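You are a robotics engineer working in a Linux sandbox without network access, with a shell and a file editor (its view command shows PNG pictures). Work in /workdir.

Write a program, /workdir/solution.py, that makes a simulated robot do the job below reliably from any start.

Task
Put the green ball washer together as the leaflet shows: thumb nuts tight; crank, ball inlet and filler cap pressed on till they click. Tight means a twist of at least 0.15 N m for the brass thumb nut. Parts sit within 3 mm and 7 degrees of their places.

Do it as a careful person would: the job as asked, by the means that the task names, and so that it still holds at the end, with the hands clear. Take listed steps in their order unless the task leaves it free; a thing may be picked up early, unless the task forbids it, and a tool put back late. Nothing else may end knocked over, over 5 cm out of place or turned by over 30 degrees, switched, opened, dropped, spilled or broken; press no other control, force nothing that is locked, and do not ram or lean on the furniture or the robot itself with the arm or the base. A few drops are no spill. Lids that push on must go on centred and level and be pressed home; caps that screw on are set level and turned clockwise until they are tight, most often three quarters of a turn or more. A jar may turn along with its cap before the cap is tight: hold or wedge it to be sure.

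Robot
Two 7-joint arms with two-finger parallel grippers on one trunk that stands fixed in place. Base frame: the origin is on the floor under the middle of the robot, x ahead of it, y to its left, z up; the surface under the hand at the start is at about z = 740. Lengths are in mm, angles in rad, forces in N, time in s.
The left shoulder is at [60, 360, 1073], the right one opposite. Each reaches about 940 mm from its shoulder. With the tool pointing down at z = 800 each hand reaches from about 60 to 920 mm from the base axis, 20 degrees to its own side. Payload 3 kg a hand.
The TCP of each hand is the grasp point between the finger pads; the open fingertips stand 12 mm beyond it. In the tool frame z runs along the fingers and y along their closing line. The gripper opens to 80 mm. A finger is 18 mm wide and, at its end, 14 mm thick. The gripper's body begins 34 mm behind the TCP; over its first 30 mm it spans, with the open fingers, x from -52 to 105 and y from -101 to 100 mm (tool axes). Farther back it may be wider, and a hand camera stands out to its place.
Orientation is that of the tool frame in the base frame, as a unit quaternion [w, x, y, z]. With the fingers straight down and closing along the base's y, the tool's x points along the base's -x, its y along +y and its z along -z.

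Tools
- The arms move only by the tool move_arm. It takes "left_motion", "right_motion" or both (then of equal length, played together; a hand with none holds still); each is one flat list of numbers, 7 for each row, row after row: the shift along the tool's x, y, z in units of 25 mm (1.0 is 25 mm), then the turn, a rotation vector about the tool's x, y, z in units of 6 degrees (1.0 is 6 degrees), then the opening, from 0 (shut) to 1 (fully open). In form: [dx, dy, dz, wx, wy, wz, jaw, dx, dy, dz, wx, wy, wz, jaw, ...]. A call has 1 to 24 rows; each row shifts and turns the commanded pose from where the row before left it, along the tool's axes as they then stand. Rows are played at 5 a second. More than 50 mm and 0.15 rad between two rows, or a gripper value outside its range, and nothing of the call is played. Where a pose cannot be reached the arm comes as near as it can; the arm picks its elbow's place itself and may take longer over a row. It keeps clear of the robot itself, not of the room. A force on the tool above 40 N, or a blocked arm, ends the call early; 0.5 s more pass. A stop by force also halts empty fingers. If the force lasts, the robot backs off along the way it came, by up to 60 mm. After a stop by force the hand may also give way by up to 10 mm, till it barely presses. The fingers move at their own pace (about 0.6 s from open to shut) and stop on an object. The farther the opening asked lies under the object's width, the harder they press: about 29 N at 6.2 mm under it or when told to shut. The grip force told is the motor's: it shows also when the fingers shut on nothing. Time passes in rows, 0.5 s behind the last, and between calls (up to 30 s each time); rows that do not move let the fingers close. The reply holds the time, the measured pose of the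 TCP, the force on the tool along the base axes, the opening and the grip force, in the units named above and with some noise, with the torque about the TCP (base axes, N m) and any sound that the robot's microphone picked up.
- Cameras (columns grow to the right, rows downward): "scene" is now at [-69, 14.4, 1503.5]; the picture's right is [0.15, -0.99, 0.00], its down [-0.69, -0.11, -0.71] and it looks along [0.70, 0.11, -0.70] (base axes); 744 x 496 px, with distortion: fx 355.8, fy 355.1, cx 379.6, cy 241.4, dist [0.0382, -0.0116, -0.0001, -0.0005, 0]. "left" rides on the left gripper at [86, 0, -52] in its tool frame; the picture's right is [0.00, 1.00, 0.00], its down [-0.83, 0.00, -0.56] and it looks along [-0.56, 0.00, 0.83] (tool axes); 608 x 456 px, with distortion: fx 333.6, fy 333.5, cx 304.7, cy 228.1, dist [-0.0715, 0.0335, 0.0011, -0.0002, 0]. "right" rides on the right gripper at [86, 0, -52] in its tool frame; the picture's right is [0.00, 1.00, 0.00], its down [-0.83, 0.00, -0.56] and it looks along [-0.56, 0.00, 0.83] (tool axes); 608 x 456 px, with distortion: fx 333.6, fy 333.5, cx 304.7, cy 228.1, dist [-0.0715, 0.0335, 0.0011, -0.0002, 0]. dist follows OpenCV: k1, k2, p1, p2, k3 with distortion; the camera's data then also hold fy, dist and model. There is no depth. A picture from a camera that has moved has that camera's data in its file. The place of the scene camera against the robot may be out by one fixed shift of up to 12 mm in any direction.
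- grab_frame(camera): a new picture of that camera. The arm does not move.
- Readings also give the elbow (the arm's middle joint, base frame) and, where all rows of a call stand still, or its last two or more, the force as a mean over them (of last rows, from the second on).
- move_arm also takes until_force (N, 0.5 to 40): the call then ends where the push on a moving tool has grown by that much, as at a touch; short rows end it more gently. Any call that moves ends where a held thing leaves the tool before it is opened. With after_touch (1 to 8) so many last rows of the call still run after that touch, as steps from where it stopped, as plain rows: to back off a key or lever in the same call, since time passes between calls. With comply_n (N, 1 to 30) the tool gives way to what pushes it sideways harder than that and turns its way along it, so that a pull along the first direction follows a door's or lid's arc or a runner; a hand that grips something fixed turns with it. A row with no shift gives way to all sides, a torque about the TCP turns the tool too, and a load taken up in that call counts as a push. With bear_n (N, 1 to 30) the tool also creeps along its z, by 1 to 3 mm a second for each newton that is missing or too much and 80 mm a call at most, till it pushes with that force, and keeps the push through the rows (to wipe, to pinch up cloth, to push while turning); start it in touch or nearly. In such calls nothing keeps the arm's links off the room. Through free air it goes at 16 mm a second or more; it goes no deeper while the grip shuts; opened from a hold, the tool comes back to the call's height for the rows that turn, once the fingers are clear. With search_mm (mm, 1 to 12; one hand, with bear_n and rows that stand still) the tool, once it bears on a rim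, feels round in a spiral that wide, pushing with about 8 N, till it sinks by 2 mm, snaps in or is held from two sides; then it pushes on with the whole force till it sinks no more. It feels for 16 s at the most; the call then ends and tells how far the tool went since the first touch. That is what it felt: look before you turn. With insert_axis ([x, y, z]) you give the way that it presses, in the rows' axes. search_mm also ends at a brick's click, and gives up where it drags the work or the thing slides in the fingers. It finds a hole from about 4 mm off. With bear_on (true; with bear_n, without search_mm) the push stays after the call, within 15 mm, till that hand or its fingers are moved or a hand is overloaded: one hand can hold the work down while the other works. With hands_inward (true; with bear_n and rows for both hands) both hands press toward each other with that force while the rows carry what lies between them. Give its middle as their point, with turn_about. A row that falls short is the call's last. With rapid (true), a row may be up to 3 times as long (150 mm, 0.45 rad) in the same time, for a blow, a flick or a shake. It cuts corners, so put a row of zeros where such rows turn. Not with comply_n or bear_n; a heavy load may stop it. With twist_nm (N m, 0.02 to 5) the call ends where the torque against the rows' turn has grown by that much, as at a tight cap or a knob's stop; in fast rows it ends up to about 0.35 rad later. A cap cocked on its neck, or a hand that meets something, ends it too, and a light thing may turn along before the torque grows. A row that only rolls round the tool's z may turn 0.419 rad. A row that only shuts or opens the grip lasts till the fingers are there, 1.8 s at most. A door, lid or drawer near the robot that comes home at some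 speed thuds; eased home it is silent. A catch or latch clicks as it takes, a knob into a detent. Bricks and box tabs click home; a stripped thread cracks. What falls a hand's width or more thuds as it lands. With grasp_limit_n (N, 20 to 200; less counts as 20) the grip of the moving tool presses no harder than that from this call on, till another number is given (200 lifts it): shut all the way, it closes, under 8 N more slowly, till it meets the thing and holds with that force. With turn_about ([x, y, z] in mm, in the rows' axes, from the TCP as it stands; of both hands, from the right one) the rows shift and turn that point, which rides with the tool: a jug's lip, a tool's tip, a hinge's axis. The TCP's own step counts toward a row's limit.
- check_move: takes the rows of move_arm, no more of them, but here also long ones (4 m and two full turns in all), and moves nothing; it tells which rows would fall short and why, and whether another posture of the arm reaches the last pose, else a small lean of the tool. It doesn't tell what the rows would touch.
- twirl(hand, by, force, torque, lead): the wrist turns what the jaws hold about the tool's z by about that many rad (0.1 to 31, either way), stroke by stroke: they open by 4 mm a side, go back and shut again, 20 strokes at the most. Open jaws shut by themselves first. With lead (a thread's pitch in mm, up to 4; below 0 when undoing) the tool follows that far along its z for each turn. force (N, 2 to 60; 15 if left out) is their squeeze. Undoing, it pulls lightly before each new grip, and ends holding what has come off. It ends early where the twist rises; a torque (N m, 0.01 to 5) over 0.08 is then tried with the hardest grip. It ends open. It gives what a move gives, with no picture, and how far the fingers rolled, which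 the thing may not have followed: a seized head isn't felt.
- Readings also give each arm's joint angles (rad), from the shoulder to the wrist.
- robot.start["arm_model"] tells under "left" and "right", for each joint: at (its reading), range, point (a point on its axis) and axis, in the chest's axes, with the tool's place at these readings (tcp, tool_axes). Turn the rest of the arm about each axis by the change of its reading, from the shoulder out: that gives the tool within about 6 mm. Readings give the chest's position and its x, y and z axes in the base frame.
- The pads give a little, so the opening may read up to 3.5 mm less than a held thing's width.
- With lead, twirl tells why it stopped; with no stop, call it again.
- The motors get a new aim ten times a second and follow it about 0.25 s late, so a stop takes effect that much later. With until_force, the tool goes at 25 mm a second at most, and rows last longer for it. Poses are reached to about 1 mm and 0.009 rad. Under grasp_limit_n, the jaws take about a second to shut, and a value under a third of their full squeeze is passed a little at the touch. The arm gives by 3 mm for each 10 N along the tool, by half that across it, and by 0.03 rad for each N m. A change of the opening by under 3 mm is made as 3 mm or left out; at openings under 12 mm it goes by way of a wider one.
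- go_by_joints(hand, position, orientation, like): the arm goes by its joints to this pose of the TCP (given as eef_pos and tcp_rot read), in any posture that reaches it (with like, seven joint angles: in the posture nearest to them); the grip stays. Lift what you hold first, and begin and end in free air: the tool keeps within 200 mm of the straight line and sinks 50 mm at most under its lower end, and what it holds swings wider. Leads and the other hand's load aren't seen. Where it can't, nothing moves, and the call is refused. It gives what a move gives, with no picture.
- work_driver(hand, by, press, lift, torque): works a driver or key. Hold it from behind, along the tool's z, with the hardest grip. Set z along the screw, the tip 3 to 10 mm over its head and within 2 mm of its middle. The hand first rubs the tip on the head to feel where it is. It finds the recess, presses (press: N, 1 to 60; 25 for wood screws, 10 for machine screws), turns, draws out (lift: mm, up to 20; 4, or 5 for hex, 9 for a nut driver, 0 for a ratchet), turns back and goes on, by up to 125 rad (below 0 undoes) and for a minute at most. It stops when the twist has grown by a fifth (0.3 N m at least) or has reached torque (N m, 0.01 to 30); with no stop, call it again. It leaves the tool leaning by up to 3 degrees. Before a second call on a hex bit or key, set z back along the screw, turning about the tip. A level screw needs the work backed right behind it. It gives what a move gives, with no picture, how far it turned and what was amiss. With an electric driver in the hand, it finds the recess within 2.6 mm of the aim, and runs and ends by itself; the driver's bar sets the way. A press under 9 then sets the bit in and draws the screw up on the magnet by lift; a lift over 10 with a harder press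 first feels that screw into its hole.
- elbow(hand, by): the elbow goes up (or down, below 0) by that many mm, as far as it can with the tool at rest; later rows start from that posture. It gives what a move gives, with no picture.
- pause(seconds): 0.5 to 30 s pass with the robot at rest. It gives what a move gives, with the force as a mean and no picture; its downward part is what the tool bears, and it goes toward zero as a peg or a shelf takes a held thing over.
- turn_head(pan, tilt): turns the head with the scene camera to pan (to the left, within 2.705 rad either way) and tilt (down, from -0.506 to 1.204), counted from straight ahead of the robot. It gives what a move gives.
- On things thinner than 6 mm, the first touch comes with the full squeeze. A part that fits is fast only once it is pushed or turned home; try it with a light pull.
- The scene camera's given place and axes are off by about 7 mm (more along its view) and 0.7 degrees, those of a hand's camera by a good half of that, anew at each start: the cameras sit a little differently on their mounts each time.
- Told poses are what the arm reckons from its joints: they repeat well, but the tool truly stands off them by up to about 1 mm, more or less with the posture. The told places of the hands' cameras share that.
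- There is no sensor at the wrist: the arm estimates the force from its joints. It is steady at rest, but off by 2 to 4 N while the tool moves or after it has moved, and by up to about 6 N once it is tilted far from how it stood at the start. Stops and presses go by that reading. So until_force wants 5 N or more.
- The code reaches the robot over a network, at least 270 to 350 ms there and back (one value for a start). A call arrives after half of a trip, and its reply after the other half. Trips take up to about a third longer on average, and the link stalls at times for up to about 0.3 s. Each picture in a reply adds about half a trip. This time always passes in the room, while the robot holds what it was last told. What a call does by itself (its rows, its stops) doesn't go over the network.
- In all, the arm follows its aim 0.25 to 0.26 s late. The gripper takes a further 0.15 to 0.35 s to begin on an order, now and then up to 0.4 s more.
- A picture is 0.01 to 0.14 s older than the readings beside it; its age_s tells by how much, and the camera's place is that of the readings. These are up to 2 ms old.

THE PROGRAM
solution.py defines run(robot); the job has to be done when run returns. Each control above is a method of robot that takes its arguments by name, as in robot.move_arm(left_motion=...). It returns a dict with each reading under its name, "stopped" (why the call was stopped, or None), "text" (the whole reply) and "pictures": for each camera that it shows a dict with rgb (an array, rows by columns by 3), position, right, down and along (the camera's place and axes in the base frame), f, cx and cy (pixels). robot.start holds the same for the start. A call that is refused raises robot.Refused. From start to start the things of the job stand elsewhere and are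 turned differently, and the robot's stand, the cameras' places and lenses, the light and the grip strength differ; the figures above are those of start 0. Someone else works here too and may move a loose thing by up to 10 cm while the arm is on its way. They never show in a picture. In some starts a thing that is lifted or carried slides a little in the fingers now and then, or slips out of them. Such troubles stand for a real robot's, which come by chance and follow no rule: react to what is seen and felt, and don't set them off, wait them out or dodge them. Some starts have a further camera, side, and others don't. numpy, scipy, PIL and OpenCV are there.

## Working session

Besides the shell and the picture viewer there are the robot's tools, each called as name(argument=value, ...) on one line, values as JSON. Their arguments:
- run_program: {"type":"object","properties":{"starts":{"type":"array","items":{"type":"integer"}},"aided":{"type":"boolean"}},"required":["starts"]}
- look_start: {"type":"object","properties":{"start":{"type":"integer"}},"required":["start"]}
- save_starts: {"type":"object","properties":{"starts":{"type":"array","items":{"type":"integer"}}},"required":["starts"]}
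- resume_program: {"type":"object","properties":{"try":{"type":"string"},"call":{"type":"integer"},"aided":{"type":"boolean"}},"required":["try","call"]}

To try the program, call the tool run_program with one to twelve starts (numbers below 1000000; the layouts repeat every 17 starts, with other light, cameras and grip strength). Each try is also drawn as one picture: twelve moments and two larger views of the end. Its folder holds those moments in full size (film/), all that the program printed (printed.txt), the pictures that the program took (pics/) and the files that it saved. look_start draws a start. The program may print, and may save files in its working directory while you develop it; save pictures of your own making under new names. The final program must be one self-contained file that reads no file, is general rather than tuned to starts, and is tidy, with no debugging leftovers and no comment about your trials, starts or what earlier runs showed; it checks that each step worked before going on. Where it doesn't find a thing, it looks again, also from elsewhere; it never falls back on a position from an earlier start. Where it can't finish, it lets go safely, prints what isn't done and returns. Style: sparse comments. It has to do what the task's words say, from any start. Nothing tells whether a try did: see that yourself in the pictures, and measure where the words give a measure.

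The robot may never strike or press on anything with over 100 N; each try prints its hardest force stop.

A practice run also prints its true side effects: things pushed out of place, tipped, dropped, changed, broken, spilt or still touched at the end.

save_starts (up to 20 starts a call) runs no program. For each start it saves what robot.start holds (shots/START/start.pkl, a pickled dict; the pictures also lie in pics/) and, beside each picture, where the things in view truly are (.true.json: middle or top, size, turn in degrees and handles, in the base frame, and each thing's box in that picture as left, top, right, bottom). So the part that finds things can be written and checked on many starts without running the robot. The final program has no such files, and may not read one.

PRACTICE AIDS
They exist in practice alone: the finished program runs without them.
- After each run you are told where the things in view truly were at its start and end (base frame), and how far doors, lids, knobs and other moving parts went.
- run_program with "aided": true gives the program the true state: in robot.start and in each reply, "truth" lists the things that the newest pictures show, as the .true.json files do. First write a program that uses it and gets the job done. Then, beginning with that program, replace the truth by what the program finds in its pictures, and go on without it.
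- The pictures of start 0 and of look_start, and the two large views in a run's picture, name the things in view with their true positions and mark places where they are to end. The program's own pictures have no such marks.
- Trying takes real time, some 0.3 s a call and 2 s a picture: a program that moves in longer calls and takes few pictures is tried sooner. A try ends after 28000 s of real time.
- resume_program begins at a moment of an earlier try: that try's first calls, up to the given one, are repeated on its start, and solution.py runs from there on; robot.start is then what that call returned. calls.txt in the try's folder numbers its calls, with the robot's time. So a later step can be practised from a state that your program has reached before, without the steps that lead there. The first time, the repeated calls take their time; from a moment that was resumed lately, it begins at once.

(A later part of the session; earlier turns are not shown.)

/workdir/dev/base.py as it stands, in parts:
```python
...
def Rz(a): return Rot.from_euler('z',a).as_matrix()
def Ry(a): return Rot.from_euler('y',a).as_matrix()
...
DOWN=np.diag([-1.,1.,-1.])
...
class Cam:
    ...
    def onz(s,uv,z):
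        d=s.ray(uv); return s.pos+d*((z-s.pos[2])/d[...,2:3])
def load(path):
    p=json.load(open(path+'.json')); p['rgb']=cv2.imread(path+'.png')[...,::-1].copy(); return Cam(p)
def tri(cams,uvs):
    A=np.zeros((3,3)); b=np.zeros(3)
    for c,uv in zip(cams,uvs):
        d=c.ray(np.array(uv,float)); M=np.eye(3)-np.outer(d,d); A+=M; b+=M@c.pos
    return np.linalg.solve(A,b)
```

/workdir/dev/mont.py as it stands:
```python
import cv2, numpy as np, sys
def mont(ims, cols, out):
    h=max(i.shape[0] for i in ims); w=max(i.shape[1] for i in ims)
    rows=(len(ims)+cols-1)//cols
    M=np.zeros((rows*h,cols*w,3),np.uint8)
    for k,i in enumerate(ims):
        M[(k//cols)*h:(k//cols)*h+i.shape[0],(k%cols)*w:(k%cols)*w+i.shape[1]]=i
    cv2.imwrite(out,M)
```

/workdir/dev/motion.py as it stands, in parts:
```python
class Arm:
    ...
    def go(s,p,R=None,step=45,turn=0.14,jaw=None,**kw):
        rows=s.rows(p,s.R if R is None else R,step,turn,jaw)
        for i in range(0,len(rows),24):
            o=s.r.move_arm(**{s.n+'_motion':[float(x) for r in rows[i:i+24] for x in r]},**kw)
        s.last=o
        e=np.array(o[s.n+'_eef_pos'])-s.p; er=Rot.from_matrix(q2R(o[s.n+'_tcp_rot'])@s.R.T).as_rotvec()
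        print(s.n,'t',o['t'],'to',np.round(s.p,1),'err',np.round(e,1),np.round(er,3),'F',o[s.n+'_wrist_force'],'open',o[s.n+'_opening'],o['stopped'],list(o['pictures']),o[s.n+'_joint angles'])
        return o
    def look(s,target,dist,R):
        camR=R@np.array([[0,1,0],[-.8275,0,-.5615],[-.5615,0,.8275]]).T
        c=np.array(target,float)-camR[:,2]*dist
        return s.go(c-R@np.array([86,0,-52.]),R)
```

View /workdir/runs/003_start0/film.png

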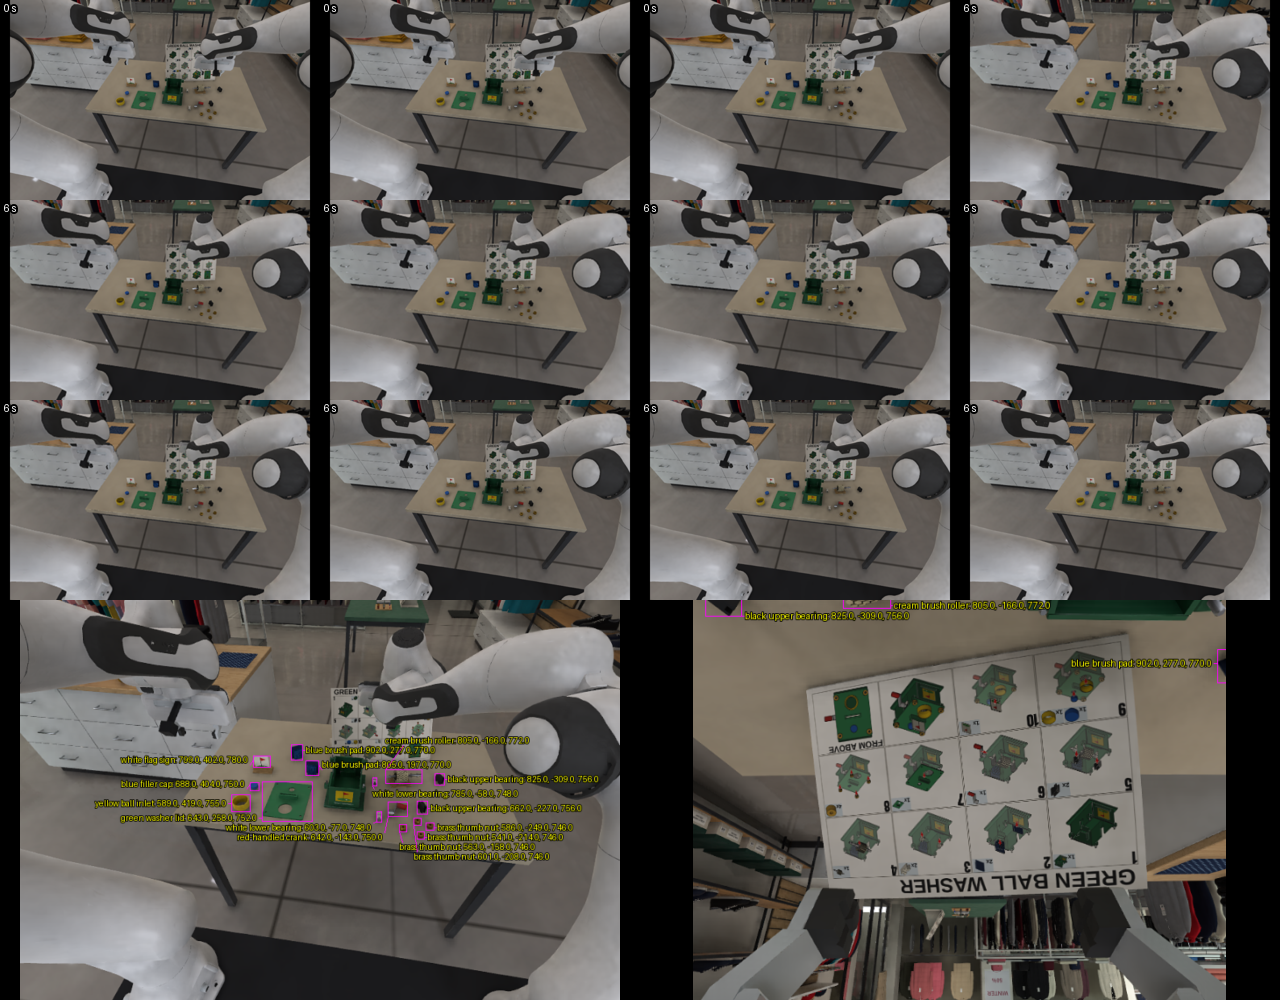

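View /workdir/runs/003_start0/pics/003_right.png

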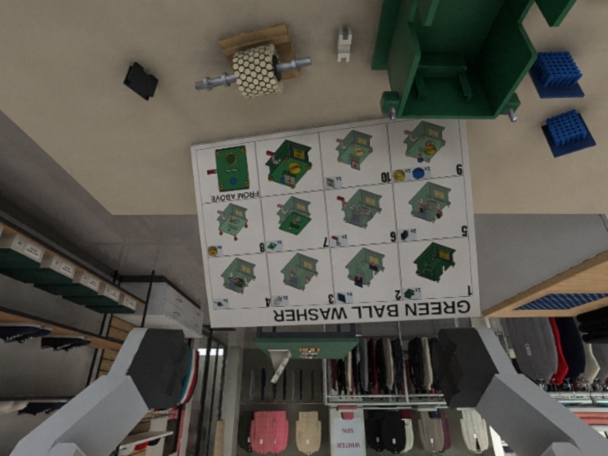

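```bash
cd /workdir; python3 - <<'E'
import sys; sys.path.insert(0,'dev')
from base import *
np.set_printoptions(suppress=True,precision=1)
a=load('runs/003_start0/pics/003_right'); b=load('shots/0/pics/000_scene'); c=load('shots/0/pics/000_right')
print(tri([a,b],[[480,316],[386,108]]))
print(tri([a,c],[[191,146],[225,325]]))
print(a.onz([[191,146],[465,112]],740))
print(tri([a,c],[[394,115],[451,303]]),tri([a,c],[[515,120],[571,303]]))
E
```

```text
[1052.5  164.6  996.5]
[ 975.3 -290.9  728.7]
[[ 964.7 -286.2  740. ]
 [ 890.2  129.6  740. ]]
[797.2  -9.2 845.6] [796.9 118.1 848.8]
```

```bash
cd /workdir; cat > dev/ex1.py <<'E'
def run(robot):
    R=Arm(robot,'right'); L=Arm(robot,'left')
    o=L.go([450,480,1150])
    A=np.array([914,143,740.]); B=np.array([962,-286,740.]); up=np.array([138,22,256.])
    T=Rz(0.11)@Ry(-0.5)@DOWN
    R.go([650,-100,1100],T)
    for v,tilt,d in ((0.78,0.5,150),(0.48,0.45,150),(0.2,0.25,175)):
        for u in ((0.14,0.38,0.62,0.86) if v!=0.48 else (0.86,0.62,0.38,0.14)):
            T=Rz(0.11)@Ry(-tilt)@DOWN
            R.look(A+(B-A)*u+up*v,d,T)
            robot.grab_frame(camera='right')
E
cat dev/base.py dev/motion.py dev/ex1.py > solution.py
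```

```text
(no output)
```

run_program(starts=[0], aided=true)

```text
start 0: the program ran to its end; ended at 33 s after 26 calls; force stops 0; side effects: none; picture: runs/004_start0/film.png
truly, at the start (base frame, mm): blue brush pad middle [805.0, 197.0, 770.0], turned -88.0 degrees; white lower bearing middle [603.0, -77.0, 748.0], turned -86.0 degrees; black upper bearing middle [662.0, -227.0, 756.0], turned -66.0 degrees; blue brush pad middle [902.0, 277.0, 770.0], turned -55.0 degrees; white lower bearing middle [785.0, -58.0, 748.0], turned -89.0 degrees; black upper bearing middle [825.0, -309.0, 756.0], turned -58.0 degrees; cream brush roller middle [805.0, -166.0, 772.0], turned 13.0 degrees; green washer lid middle [643.0, 258.0, 752.0], turned -91.0 degrees; white flag sign middle [799.0, 402.0, 780.0], turned -87.0 degrees; red-handled crank middle [642.0, -143.0, 750.0], turned -14.0 degrees; brass thumb nut middle [541.0, -214.0, 746.0], turned -89.0 degrees; brass thumb nut middle [586.0, -249.0, 746.0], turned -84.0 degrees; brass thumb nut middle [563.0, -158.0, 746.0], turned -107.0 degrees; brass thumb nut middle [601.0, -208.0, 746.0], turned -95.0 degrees; yellow ball inlet middle [589.0, 419.0, 755.0], turned -69.0 degrees; blue filler cap middle [688.0, 404.0, 750.0], turned -56.0 degrees
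truly, at the end (base frame, mm): blue brush pad middle [805.0, 197.0, 770.0], turned -88.0 degrees; white lower bearing middle [603.0, -77.0, 748.0], turned -86.0 degrees; black upper bearing middle [662.0, -227.0, 756.0], turned -66.0 degrees; blue brush pad middle [902.0, 277.0, 770.0], turned -55.0 degrees; white lower bearing middle [785.0, -58.0, 748.0], turned -89.0 degrees; black upper bearing middle [825.0, -309.0, 756.0], turned -58.0 degrees; cream brush roller middle [805.0, -166.0, 772.0], turned 13.0 degrees; green washer lid middle [643.0, 258.0, 752.0], turned -91.0 degrees; white flag sign middle [799.0, 402.0, 780.0], turned -87.0 degrees; red-handled crank middle [642.0, -143.0, 750.0], turned -14.0 degrees; brass thumb nut middle [541.0, -214.0, 746.0], turned -89.0 degrees; brass thumb nut middle [586.0, -249.0, 746.0], turned -84.0 degrees; brass thumb nut middle [563.0, -158.0, 746.0], turned -107.0 degrees; brass thumb nut middle [601.0, -208.0, 746.0], turned -95.0 degrees; yellow ball inlet middle [589.0, 419.0, 755.0], turned -69.0 degrees; blue filler cap middle [688.0, 404.0, 750.0], turned -56.0 degrees
left t 1.6 to [ 450.  480. 1150.] err [-0.5  0.5  0.1] [-0.002 -0.002 -0.002] F [-1.0, -1.0, 1.2] open 80.1 None [] [-0.054, -0.49, -0.209, 2.347, -0.099, 1.276, -0.211]
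right t 3.4 to [ 650. -100. 1100.] err [0.2 0.  0.1] [-0.003 -0.002 -0.001] F [-3.1, -2.1, -0.2] open 80.1 None [] [0.323, 0.075, 0.108, 2.063, -0.316, 0.55, 0.553]
right t 6.2 to [ 995.5   96.5 1003.8] err [-138.9  -78.5   37.4] [-0.001  0.    -0.001] F [-0.5, -1.2, 0.6] open 80.1 None [] [0.452, 1.192, 0.087, 0.408, -0.283, 1.082, 0.431]
right t 9.2 to [1007.1   -6.5 1003.8] err [-138.7  -77.7   37.7] [-0.001  0.    -0.001] F [-2.5, -1.1, 0.7] open 80.1 None [] [0.278, 0.836, 0.11, 1.052, -0.269, 0.782, 0.367]
right t 12.0 to [1018.6 -109.4 1003.8] err [-138.7  -79.    37. ] [ 0.001  0.    -0.   ] F [-1.4, -0.9, 1.1] open 80.1 None [] [0.119, 0.75, 0.136, 1.208, -0.211, 0.696, 0.215]
right t 14.2 to [1030.1 -212.4 1003.8] err [-138.8  -78.6   38. ] [-0.001 -0.    -0.003] F [-1.4, -1.0, 2.1] open 80.1 None [] [-0.037, 0.737, 0.169, 1.237, -0.143, 0.677, 0.04]
right t 16.1 to [ 991.9 -218.6  928.6] err [-139.7  -78.7   36.9] [-0.003 -0.003  0.   ] F [-0.8, 0.3, 0.2] open 80.1 None [] [-0.049, 0.689, 0.155, 1.496, -0.152, 0.513, 0.052]
right t 18.2 to [ 980.4 -115.7  928.6] err [-138.3  -79.4   37.2] [-0.007  0.003 -0.001] F [-1.0, -1.8, -0.4] open 80.1 None [] [0.129, 0.702, 0.101, 1.463, -0.209, 0.541, 0.239]
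right t 20.4 to [968.9 -12.7 928.6] err [-138.6  -79.4   37.7] [-0.007  0.003 -0.001] F [-2.5, -1.3, 0.1] open 80.1 None [] [0.298, 0.763, 0.063, 1.347, -0.257, 0.609, 0.403]
right t 22.6 to [957.4  90.2 928.6] err [-138.6  -79.2   37.9] [-0.002  0.004 -0.002] F [-1.3, -1.0, 1.1] open 80.1 None [] [0.452, 0.895, 0.038, 1.108, -0.279, 0.735, 0.529]
right t 24.6 to [913.7  83.5 878.1] err [-139.1  -78.7   38.1] [-0.002 -0.001  0.001] F [0.2, -0.8, 0.6] open 80.1 None [] [0.426, 0.871, 0.091, 1.215, -0.216, 0.833, 0.492]
right t 26.6 to [925.2 -19.4 878.1] err [-138.7  -77.8   37.5] [ 0.    -0.001  0.001] F [0.2, 1.5, 0.3] open 80.1 None [] [0.279, 0.752, 0.098, 1.431, -0.187, 0.724, 0.354]
right t 29.5 to [ 936.7 -122.4  878.1] err [-138.8  -77.1   37.9] [-0.002  0.001  0.001] F [-2.1, -1.8, 1.5] open 80.1 None [] [0.131, 0.693, 0.105, 1.538, -0.148, 0.67, 0.197]
right t 31.8 to [ 948.2 -225.4  878.1] err [-138.8  -77.9   37.8] [-0.002  0.001  0.001] F [0.6, 0.0, -0.8] open 80.1 None [] [-0.023, 0.681, 0.115, 1.56, -0.101, 0.656, 0.019]
```

```bash
cd /workdir; python3 -c "
import sys,glob; sys.path.insert(0,'dev')
from mont import *
fs=sorted(glob.glob('runs/004_start0/pics/*right.png'))[1:]
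ims=[cv2.imread(f)[::-1,::-1] for f in fs]
mont(ims,4,'v/a.png'); print(fs)
"
```

```text
['runs/004_start0/pics/005_right.png', 'runs/004_start0/pics/007_right.png', 'runs/004_start0/pics/010_right.png', 'runs/004_start0/pics/012_right.png', 'runs/004_start0/pics/014_right.png', 'runs/004_start0/pics/017_right.png', 'runs/004_start0/pics/019_right.png', 'runs/004_start0/pics/021_right.png', 'runs/004_start0/pics/024_right.png', 'runs/004_start0/pics/026_right.png', 'runs/004_start0/pics/028_right.png', 'runs/004_start0/pics/031_right.png']
```

View /workdir/v/a.png

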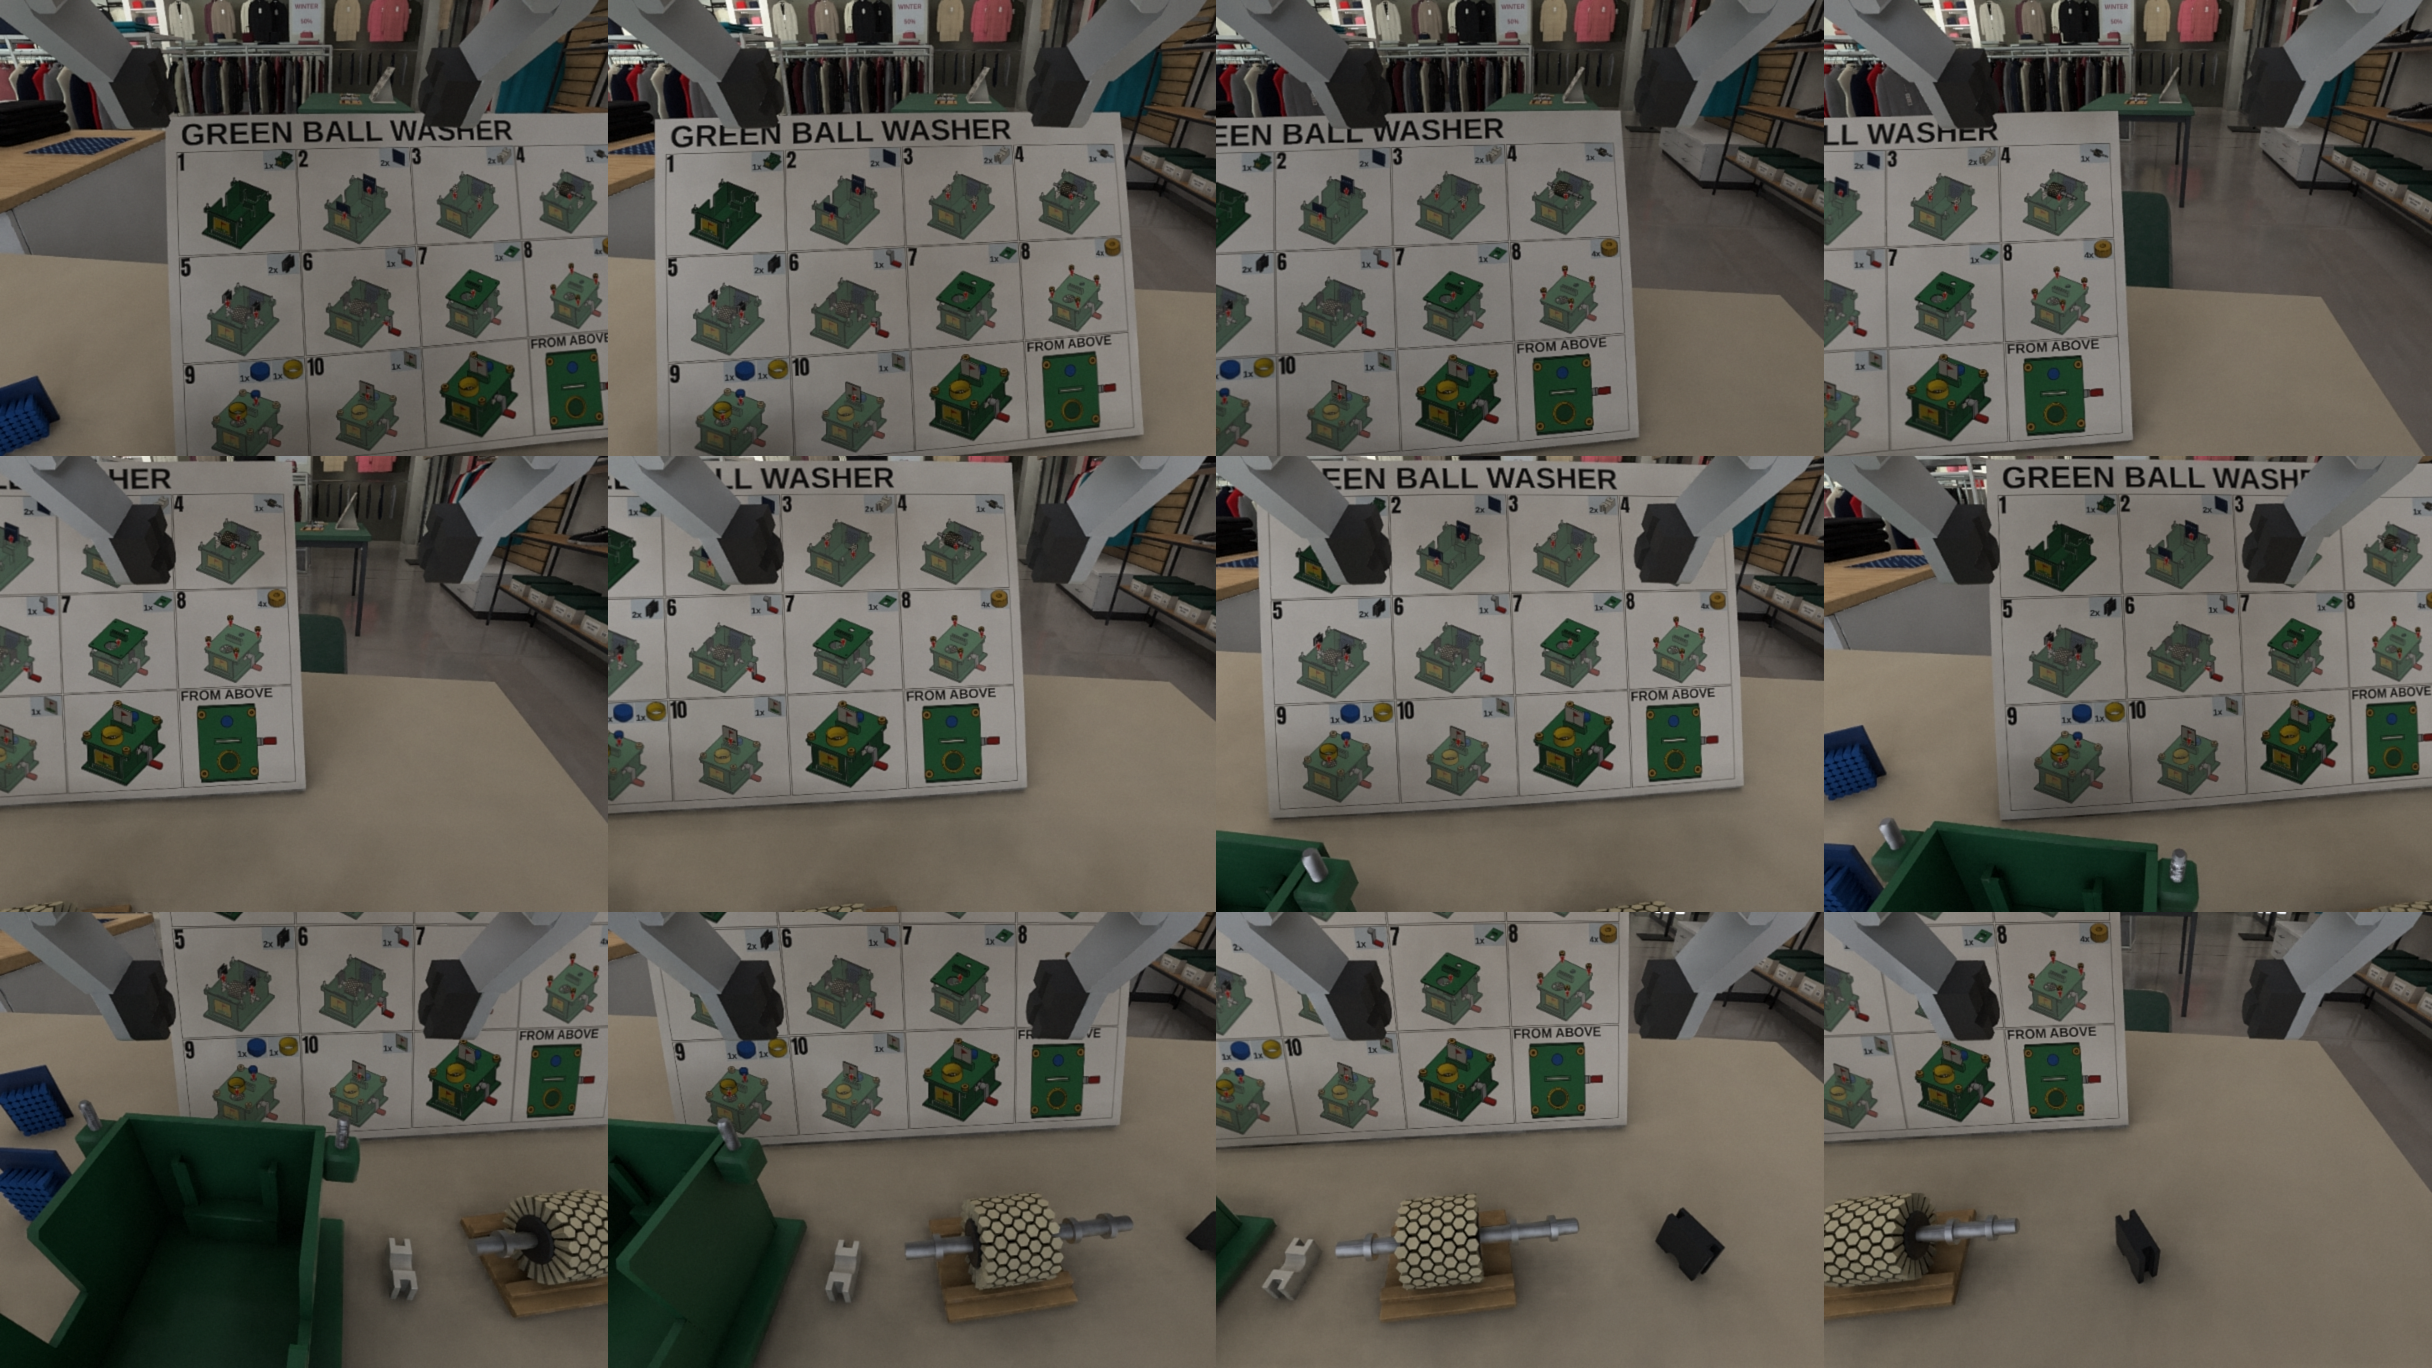

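```bash
cd /workdir; cat > dev/kin.py <<'E'
class Kin:
    def __init__(s,m,chest=(0,0,1073.)):
        s.q0=np.array(m['at']); s.rng=np.array(m['range']); s.pt=np.array(m['point'])+chest
        s.ax=np.array(m['axis']); s.ax/=np.linalg.norm(s.ax,axis=1,keepdims=True)
        s.tcp=np.array(m['tcp'])+chest; s.R0=np.array(m['tool_axes']).T
        u,_,vt=np.linalg.svd(s.R0); s.R0=u@vt
    def fk(s,q):
        R=np.eye(3); t=np.zeros(3); pts=[]; axs=[]
        Rs=Rot.from_rotvec(s.ax*(q-s.q0)[:,None]).as_matrix()
        for i in range(7):
            pts.append(R@s.pt[i]+t); axs.append(R@s.ax[i])
            t=t+R@(s.pt[i]-Rs[i]@s.pt[i]); R=R@Rs[i]
        return R@s.tcp+t,R@s.R0,np.array(pts),np.array(axs)
    def ik(s,p,R,q=None,it=60):
        q=(s.q0 if q is None else np.array(q)).copy()
        for _ in range(it):
            P,Rc,pts,axs=s.fk(q)
            e=np.r_[(p-P)/300,Rot.from_matrix(R@Rc.T).as_rotvec()]
            if np.linalg.norm(e)<1e-4: break
            J=np.r_[np.cross(axs,P-pts).T/300,axs.T]
            dq=J.T@np.linalg.solve(J@J.T+2e-3*np.eye(6),e)
            dq*=min(1,0.3/np.abs(dq).max())
            q=np.clip(q+dq,s.rng[:,0]+.03,s.rng[:,1]-.03)
        return q,np.linalg.norm(e)*300
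E
cat > dev/t.py <<'E'
exec(open('dev/base.py').read()+open('dev/kin.py').read())
np.set_printoptions(suppress=True,precision=2,linewidth=200)
st=pickle.load(open('shots/0/start.pkl','rb'))
K={h:Kin(st['arm_model'][h]) for h in ('left','right')}
print(K['right'].fk(np.array([0.452, 1.192, 0.087, 0.408, -0.283, 1.082, 0.431]))[0])
for tilt in (0,0.3,0.6):
  print('tilt',tilt)
  for z in (750,850,950):
    out=[]
    for y in (-360,-200,-100,0,50,100,150,200):
        x=600
        while K['right'].ik(np.array([x,y,z]),Ry(-tilt)@DOWN)[1]<1: x+=10
        out.append(x-10)
    print(z,out)
E
python3 dev/t.py
```

```text
[ 857.16   17.41 1041.53]
tilt 0
750 [850, 840, 810, 770, 740, 710, 670, 630]
850 [860, 850, 820, 780, 750, 720, 680, 640]
950 [860, 840, 820, 770, 750, 710, 680, 630]
tilt 0.3
750 [900, 890, 860, 820, 790, 760, 720, 680]
850 [920, 900, 880, 830, 810, 780, 740, 690]
950 [920, 900, 880, 830, 810, 780, 740, 690]
tilt 0.6
750 [590, 920, 890, 850, 830, 790, 760, 710]
850 [960, 940, 920, 880, 850, 820, 780, 740]
950 [960, 950, 920, 880, 860, 820, 790, 740]
```

```bash
cd /workdir; cat > dev/t.py <<'E'
exec(open('dev/base.py').read()+open('dev/kin.py').read())
np.set_printoptions(suppress=True,precision=2,linewidth=200)
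st=pickle.load(open('shots/0/start.pkl','rb'))
K={h:Kin(st['arm_model'][h]) for h in ('left','right')}
A=np.array([914,143,740.]); B=np.array([962,-286,740.]); up=np.array([138,22,256.])
for h,us in (('left',(0.14,0.38)),('right',(0.38,0.62,0.86))):
  for v in (0.76,0.47,0.18):
    for u in us:
      best=[]
      for tilt in (0.3,0.5,0.7,0.9):
       for yaw in (0.1,0.4,-0.2,-0.5):
        T=Rz(yaw)@Ry(-tilt)@DOWN
        camR=T@np.array([[0,1,0],[-.8275,0,-.5615],[-.5615,0,.8275]]).T
        for d in range(130,300,10):
            p=A+(B-A)*u+up*v-camR[:,2]*d-T@np.array([86,0,-52.])
            if K[h].ik(p,T)[1]<1: best.append((d,tilt,yaw,p.round())); break
      print(h,u,v,sorted(best,key=lambda b:b[0])[:3])
E
python3 dev/t.py
```

```text
left 0.14 0.76 [(160, 0.9, -0.2, array([962., 113., 982.])), (170, 0.9, -0.5, array([959., 136., 982.])), (180, 0.9, 0.1, array([941.,  91., 983.]))]
left 0.38 0.76 [(210, 0.9, -0.2, array([924.,  20., 985.])), (210, 0.9, -0.5, array([936.,  52., 985.])), (230, 0.9, 0.1, array([903., -17., 987.]))]
left 0.14 0.47 [(130, 0.9, -0.2, array([951., 100., 905.])), (140, 0.9, 0.1, array([940.,  89., 906.])), (140, 0.9, -0.5, array([946., 115., 906.]))]
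left 0.38 0.47 [(180, 0.9, -0.2, array([913.,   7., 909.])), (180, 0.9, -0.5, array([922.,  31., 909.])), (200, 0.7, -0.2, array([906.,   9., 930.]))]
left 0.14 0.18 [(130, 0.7, -0.2, array([920.,  92., 837.])), (130, 0.7, -0.5, array([923.,  99., 837.])), (130, 0.9, 0.1, array([910.,  83., 831.]))]
left 0.38 0.18 [(160, 0.9, -0.2, array([893.,  -3., 833.])), (160, 0.9, -0.5, array([900.,  15., 833.])), (170, 0.7, -0.5, array([901.,  15., 848.]))]
right 0.38 0.76 [(200, 0.9, 0.4, array([940., -44., 985.])), (210, 0.9, 0.1, array([922., -15., 985.])), (230, 0.7, 0.4, array([ 925.,  -51., 1013.]))]
right 0.62 0.76 [(190, 0.9, 0.1, array([ 954., -116.,  984.])), (190, 0.9, 0.4, array([ 961., -143.,  984.])), (210, 0.9, -0.2, array([936., -83., 985.]))]
right 0.86 0.76 [(170, 0.9, 0.1, array([ 985., -217.,  982.])), (180, 0.9, 0.4, array([ 982., -242.,  983.])), (190, 0.9, -0.2, array([ 967., -190.,  984.]))]
right 0.38 0.47 [(170, 0.9, 0.4, array([928., -39., 908.])), (180, 0.9, 0.1, array([912., -18., 909.])), (190, 0.7, 0.4, array([920., -42., 927.]))]
right 0.62 0.47 [(150, 0.9, 0.1, array([ 954., -118.,  907.])), (150, 0.9, 0.4, array([ 958., -134.,  907.])), (170, 0.7, 0.1, array([ 945., -119.,  922.]))]
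right 0.86 0.47 [(140, 0.9, 0.1, array([ 975., -220.,  906.])), (140, 0.9, 0.4, array([ 978., -233.,  906.])), (150, 0.9, -0.2, array([ 966., -205.,  907.]))]
right 0.38 0.18 [(150, 0.9, 0.1, array([902., -22., 832.])), (150, 0.9, 0.4, array([906., -38., 832.])), (160, 0.7, 0.4, array([907., -37., 845.]))]
right 0.62 0.18 [(130, 0.9, 0.1, array([ 933., -123.,  831.])), (130, 0.9, 0.4, array([ 936., -133.,  831.])), (130, 0.9, -0.2, array([ 934., -112.,  831.]))]
right 0.86 0.18 [(130, 0.7, 0.1, array([ 954., -225.,  837.])), (130, 0.7, 0.4, array([ 956., -232.,  837.])), (130, 0.9, 0.1, array([ 945., -226.,  831.]))]
```

```bash
cd /workdir; cat > dev/ex1.py <<'E'
def run(robot):
    R=Arm(robot,'right'); L=Arm(robot,'left')
    T=Rz(-0.2)@Ry(-0.9)@DOWN
    R.go([600,-350,1050])
    L.go([800,200,1050],T)
    for p in ([955,110,982],[915,25,985],[905,15,915],[945,100,912]):
        L.go(p); robot.grab_frame(camera='left')
    L.go([900,100,980])
    L.go([900,100,900],Rz(-0.2)@Ry(-0.5)@DOWN); robot.grab_frame(camera='left')
    L.go([880,20,900],Rz(-0.3)@Ry(-0.5)@DOWN); robot.grab_frame(camera='left')
    L.go([800,200,1050]); L.go([500,450,1100],DOWN)
    T=Rz(0.1)@Ry(-0.9)@DOWN
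    R.go([800,-200,1050],T)
    for p in ([945,-116,984],[975,-217,982],[970,-220,906],[948,-118,907]):
        R.go(p); robot.grab_frame(camera='right')
    T=Rz(0.1)@Ry(-0.6)@DOWN
    for p in ([925,-123,875],[945,-225,875]):
        R.go(p,T); robot.grab_frame(camera='right')
E
cat dev/base.py dev/motion.py dev/ex1.py > solution.py
```

```text
(no output)
```

run_program(starts=[0])

```text
start 0: the program ran to its end; ended at 45 s after 30 calls; force stops 0; side effects: none; picture: runs/005_start0/film.png
truly, at the start (base frame, mm): blue brush pad middle [805.0, 197.0, 770.0], turned -88.0 degrees; white lower bearing middle [603.0, -77.0, 748.0], turned -86.0 degrees; black upper bearing middle [662.0, -227.0, 756.0], turned -66.0 degrees; blue brush pad middle [902.0, 277.0, 770.0], turned -55.0 degrees; white lower bearing middle [785.0, -58.0, 748.0], turned -89.0 degrees; black upper bearing middle [825.0, -309.0, 756.0], turned -58.0 degrees; cream brush roller middle [805.0, -166.0, 772.0], turned 13.0 degrees; green washer lid middle [643.0, 258.0, 752.0], turned -91.0 degrees; white flag sign middle [799.0, 402.0, 780.0], turned -87.0 degrees; red-handled crank middle [642.0, -143.0, 750.0], turned -14.0 degrees; brass thumb nut middle [541.0, -214.0, 746.0], turned -89.0 degrees; brass thumb nut middle [586.0, -249.0, 746.0], turned -84.0 degrees; brass thumb nut middle [563.0, -158.0, 746.0], turned -107.0 degrees; brass thumb nut middle [601.0, -208.0, 746.0], turned -95.0 degrees; yellow ball inlet middle [589.0, 419.0, 755.0], turned -69.0 degrees; blue filler cap middle [688.0, 404.0, 750.0], turned -56.0 degrees
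truly, at the end (base frame, mm): blue brush pad middle [805.0, 197.0, 770.0], turned -88.0 degrees; white lower bearing middle [603.0, -77.0, 748.0], turned -86.0 degrees; black upper bearing middle [662.0, -227.0, 756.0], turned -66.0 degrees; blue brush pad middle [902.0, 277.0, 770.0], turned -55.0 degrees; white lower bearing middle [785.0, -58.0, 748.0], turned -89.0 degrees; black upper bearing middle [825.0, -309.0, 756.0], turned -58.0 degrees; cream brush roller middle [805.0, -166.0, 772.0], turned 13.0 degrees; green washer lid middle [643.0, 258.0, 752.0], turned -91.0 degrees; white flag sign middle [799.0, 402.0, 780.0], turned -87.0 degrees; red-handled crank middle [642.0, -143.0, 750.0], turned -14.0 degrees; brass thumb nut middle [541.0, -214.0, 746.0], turned -89.0 degrees; brass thumb nut middle [586.0, -249.0, 746.0], turned -84.0 degrees; brass thumb nut middle [563.0, -158.0, 746.0], turned -107.0 degrees; brass thumb nut middle [601.0, -208.0, 746.0], turned -95.0 degrees; yellow ball inlet middle [589.0, 419.0, 755.0], turned -69.0 degrees; blue filler cap middle [688.0, 404.0, 750.0], turned -56.0 degrees
.298, 0.155]
left t 9.5 to [915.  25. 985.] err [0.2 0.2 0.7] [-0.003 -0.    -0.002] F [-2.8, -3.0, 2.1] open 80.1 None [] [0.482, 1.126, -0.215, 0.894, -0.093, 0.253, 0.358]
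left t 11.7 to [905.  15. 915.] err [-0.1  0.2  0.1] [-0.003 -0.    -0.002] F [-1.8, -2.5, 1.2] open 80.1 None [] [0.515, 1.229, -0.264, 0.892, -0.094, 0.161, 0.428]
left t 13.7 to [945. 100. 912.] err [-0.6  0.1  0.8] [-0.005  0.    -0.002] F [-2.4, -1.2, 1.2] open 80.1 None [] [0.321, 1.304, -0.091, 0.747, -0.084, 0.197, 0.213]
left t 16.4 to [900. 100. 980.] err [ 0.1 -0.8 -0.8] [-0.003 -0.    -0.002] F [-1.7, -0.9, 2.3] open 80.1 None [] [0.393, 0.935, -0.147, 1.258, -0.103, 0.059, 0.262]
left t 18.0 to [900. 100. 900.] err [ 0.4 -0.7  0.4] [ 0.    -0.002 -0.004] F [-1.8, -0.8, 0.2] open 80.1 None [] [0.316, 1.14, -0.019, 0.874, -0.061, 0.628, 0.15]
left t 19.9 to [880.  20. 900.] err [ 0.7 -0.6 -0.1] [ 0.001 -0.003  0.002] F [-1.8, 1.0, 2.0] open 80.1 None [] [0.4, 1.215, 0.0, 0.737, -0.077, 0.691, 0.147]
left t 22.8 to [ 800.  200. 1050.] err [-0.5 -0.7 -1. ] [-0.003 -0.002  0.001] F [-2.4, -1.9, 0.2] open 80.1 None [] [0.131, 0.45, 0.091, 1.681, 0.017, 0.511, -0.11]
left t 25.6 to [ 500.  450. 1100.] err [-0.3 -1.2 -0.5] [0.002 0.    0.002] F [-2.0, -1.5, 0.0] open 80.1 None [] [-0.106, -0.321, -0.086, 2.34, -0.031, 1.121, -0.173]
right t 28.6 to [ 800. -200. 1050.] err [ 0.2 -0.9  0. ] [ 0.003 -0.001 -0.001] F [-2.6, -1.1, 1.6] open 80.1 None [] [0.438, 0.459, -0.304, 1.894, -0.365, -0.098, 0.51]
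right t 31.5 to [ 945. -116.  984.] err [-0.7 -0.2 -0.2] [ 0.004 -0.001  0.002] F [-2.8, -1.5, -0.5] open 80.1 None [] [0.328, 1.115, -0.127, 0.901, -0.241, 0.25, 0.433]
right t 33.6 to [ 975. -217.  982.] err [-0.2  1.  -0.1] [0.001 0.001 0.003] F [-2.7, -0.4, 0.7] open 80.1 None [] [0.134, 1.183, 0.035, 0.787, -0.194, 0.278, 0.19]
right t 35.5 to [ 970. -220.  906.] err [0.  0.3 1.1] [ 0.001 -0.001  0.   ] F [-2.3, 0.5, 2.1] open 80.1 None [] [0.14, 1.309, 0.007, 0.75, -0.194, 0.182, 0.213]
right t 38.3 to [ 948. -118.  907.] err [-0.2 -0.5 -0.3] [0.    0.001 0.   ] F [-1.1, -1.5, 1.3] open 80.1 None [] [0.33, 1.306, -0.166, 0.752, -0.202, 0.211, 0.438]
right t 41.2 to [ 925. -123.  875.] err [0.1 0.  0.5] [ 0.    -0.002  0.001] F [-0.8, -0.6, 0.2] open 80.1 None [] [0.286, 1.272, -0.026, 0.738, -0.152, 0.545, 0.29]
right t 44.0 to [ 945. -225.  875.] err [-0.2  1.1 -0.7] [ 0.    -0.002  0.001] F [-1.7, -1.1, -0.1] open 80.1 None [] [0.134, 1.248, 0.04, 0.791, -0.117, 0.504, 0.119]
```

```bash
cd /workdir; python3 -c "
import sys,glob; sys.path.insert(0,'dev')
from mont import *
fs=sorted(glob.glob('runs/005_start0/pics/*.png'))[3:]
ims=[cv2.imread(f)[::-1,::-1] for f in fs]
mont(ims,4,'v/a.png'); print(fs)
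"
```

```text
['runs/005_start0/pics/005_left.png', 'runs/005_start0/pics/007_left.png', 'runs/005_start0/pics/009_left.png', 'runs/005_start0/pics/012_left.png', 'runs/005_start0/pics/016_left.png', 'runs/005_start0/pics/018_left.png', 'runs/005_start0/pics/025_right.png', 'runs/005_start0/pics/027_right.png', 'runs/005_start0/pics/029_right.png', 'runs/005_start0/pics/032_right.png', 'runs/005_start0/pics/034_right.png', 'runs/005_start0/pics/037_right.png']
```

View /workdir/v/a.png

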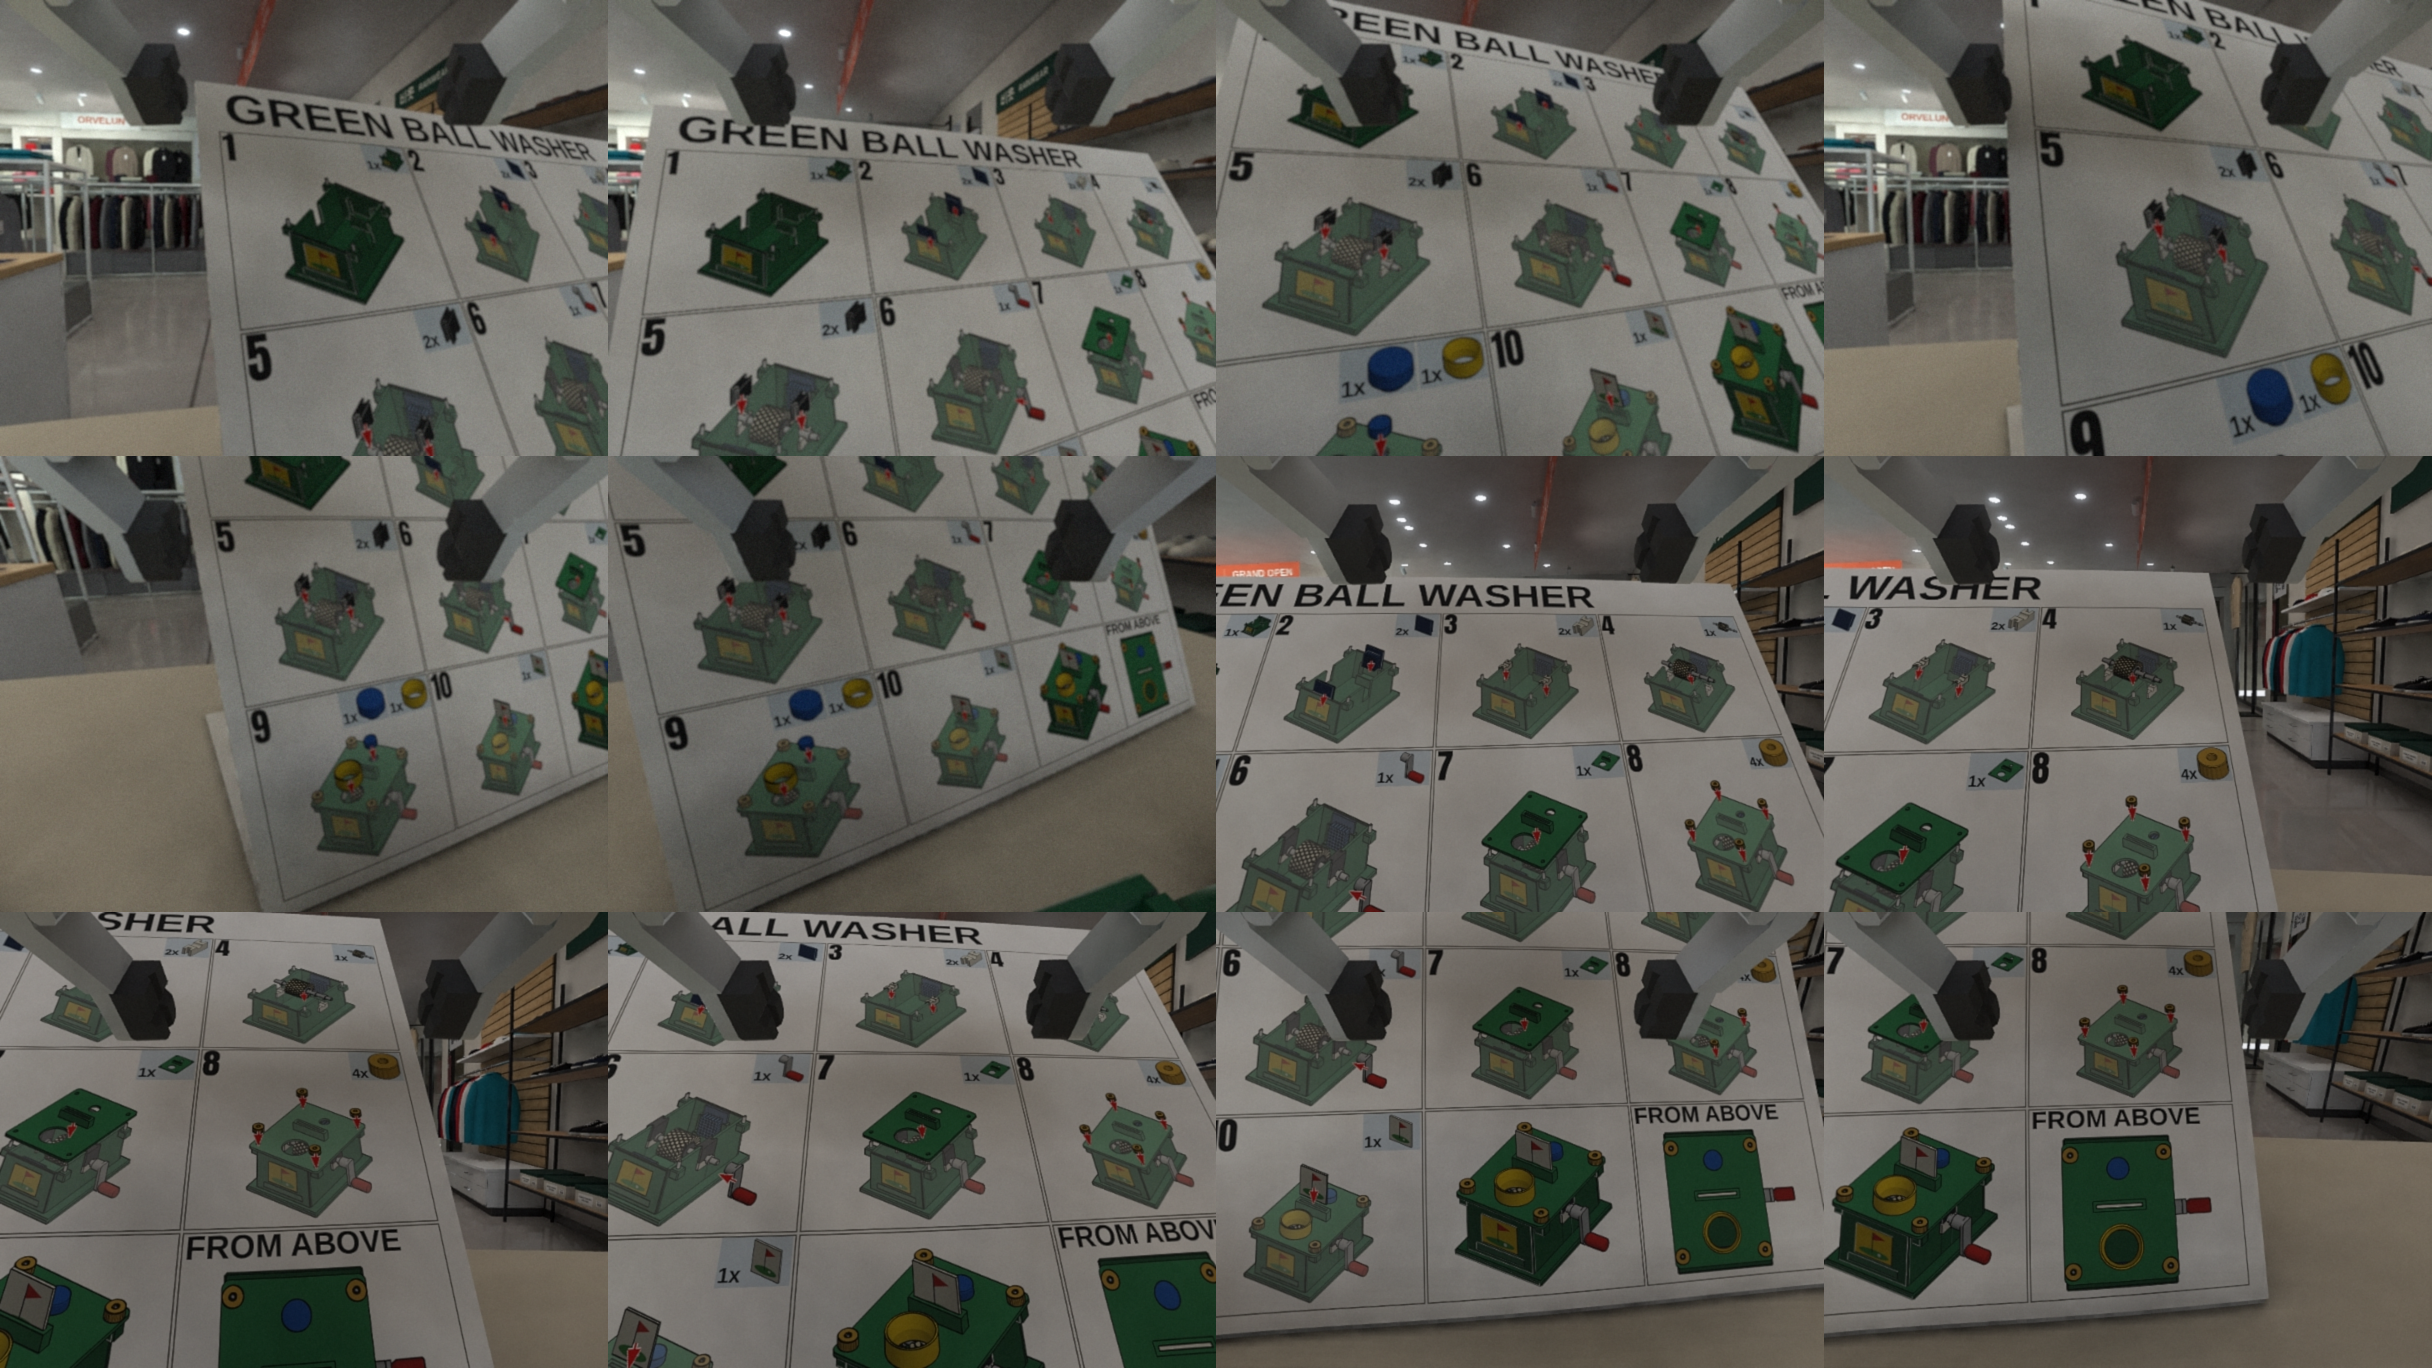

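```bash
cd /workdir; python3 -c "
import sys,glob; sys.path.insert(0,'dev')
from mont import *
def cr(f,x,y,w=150,k=5):
    i=cv2.imread('runs/005_start0/pics/'+f)[::-1,::-1]
    i=cv2.getRectSubPix(i.copy(),(w,w),(x,y))
    i=(255*np.clip(i/170.,0,1)**0.7).astype(np.uint8)
    return cv2.resize(i,(620,620),interpolation=cv2.INTER_CUBIC)
mont([cr('025_right.png',128,235,125),cr('027_right.png',120,240,125),cr('027_right.png',305,232,125),cr('032_right.png',80,250,160),cr('037_right.png',85,290,180),cr('009_left.png',125,262,170)],3,'v/a.png')
"
```

```text
(no output)
```

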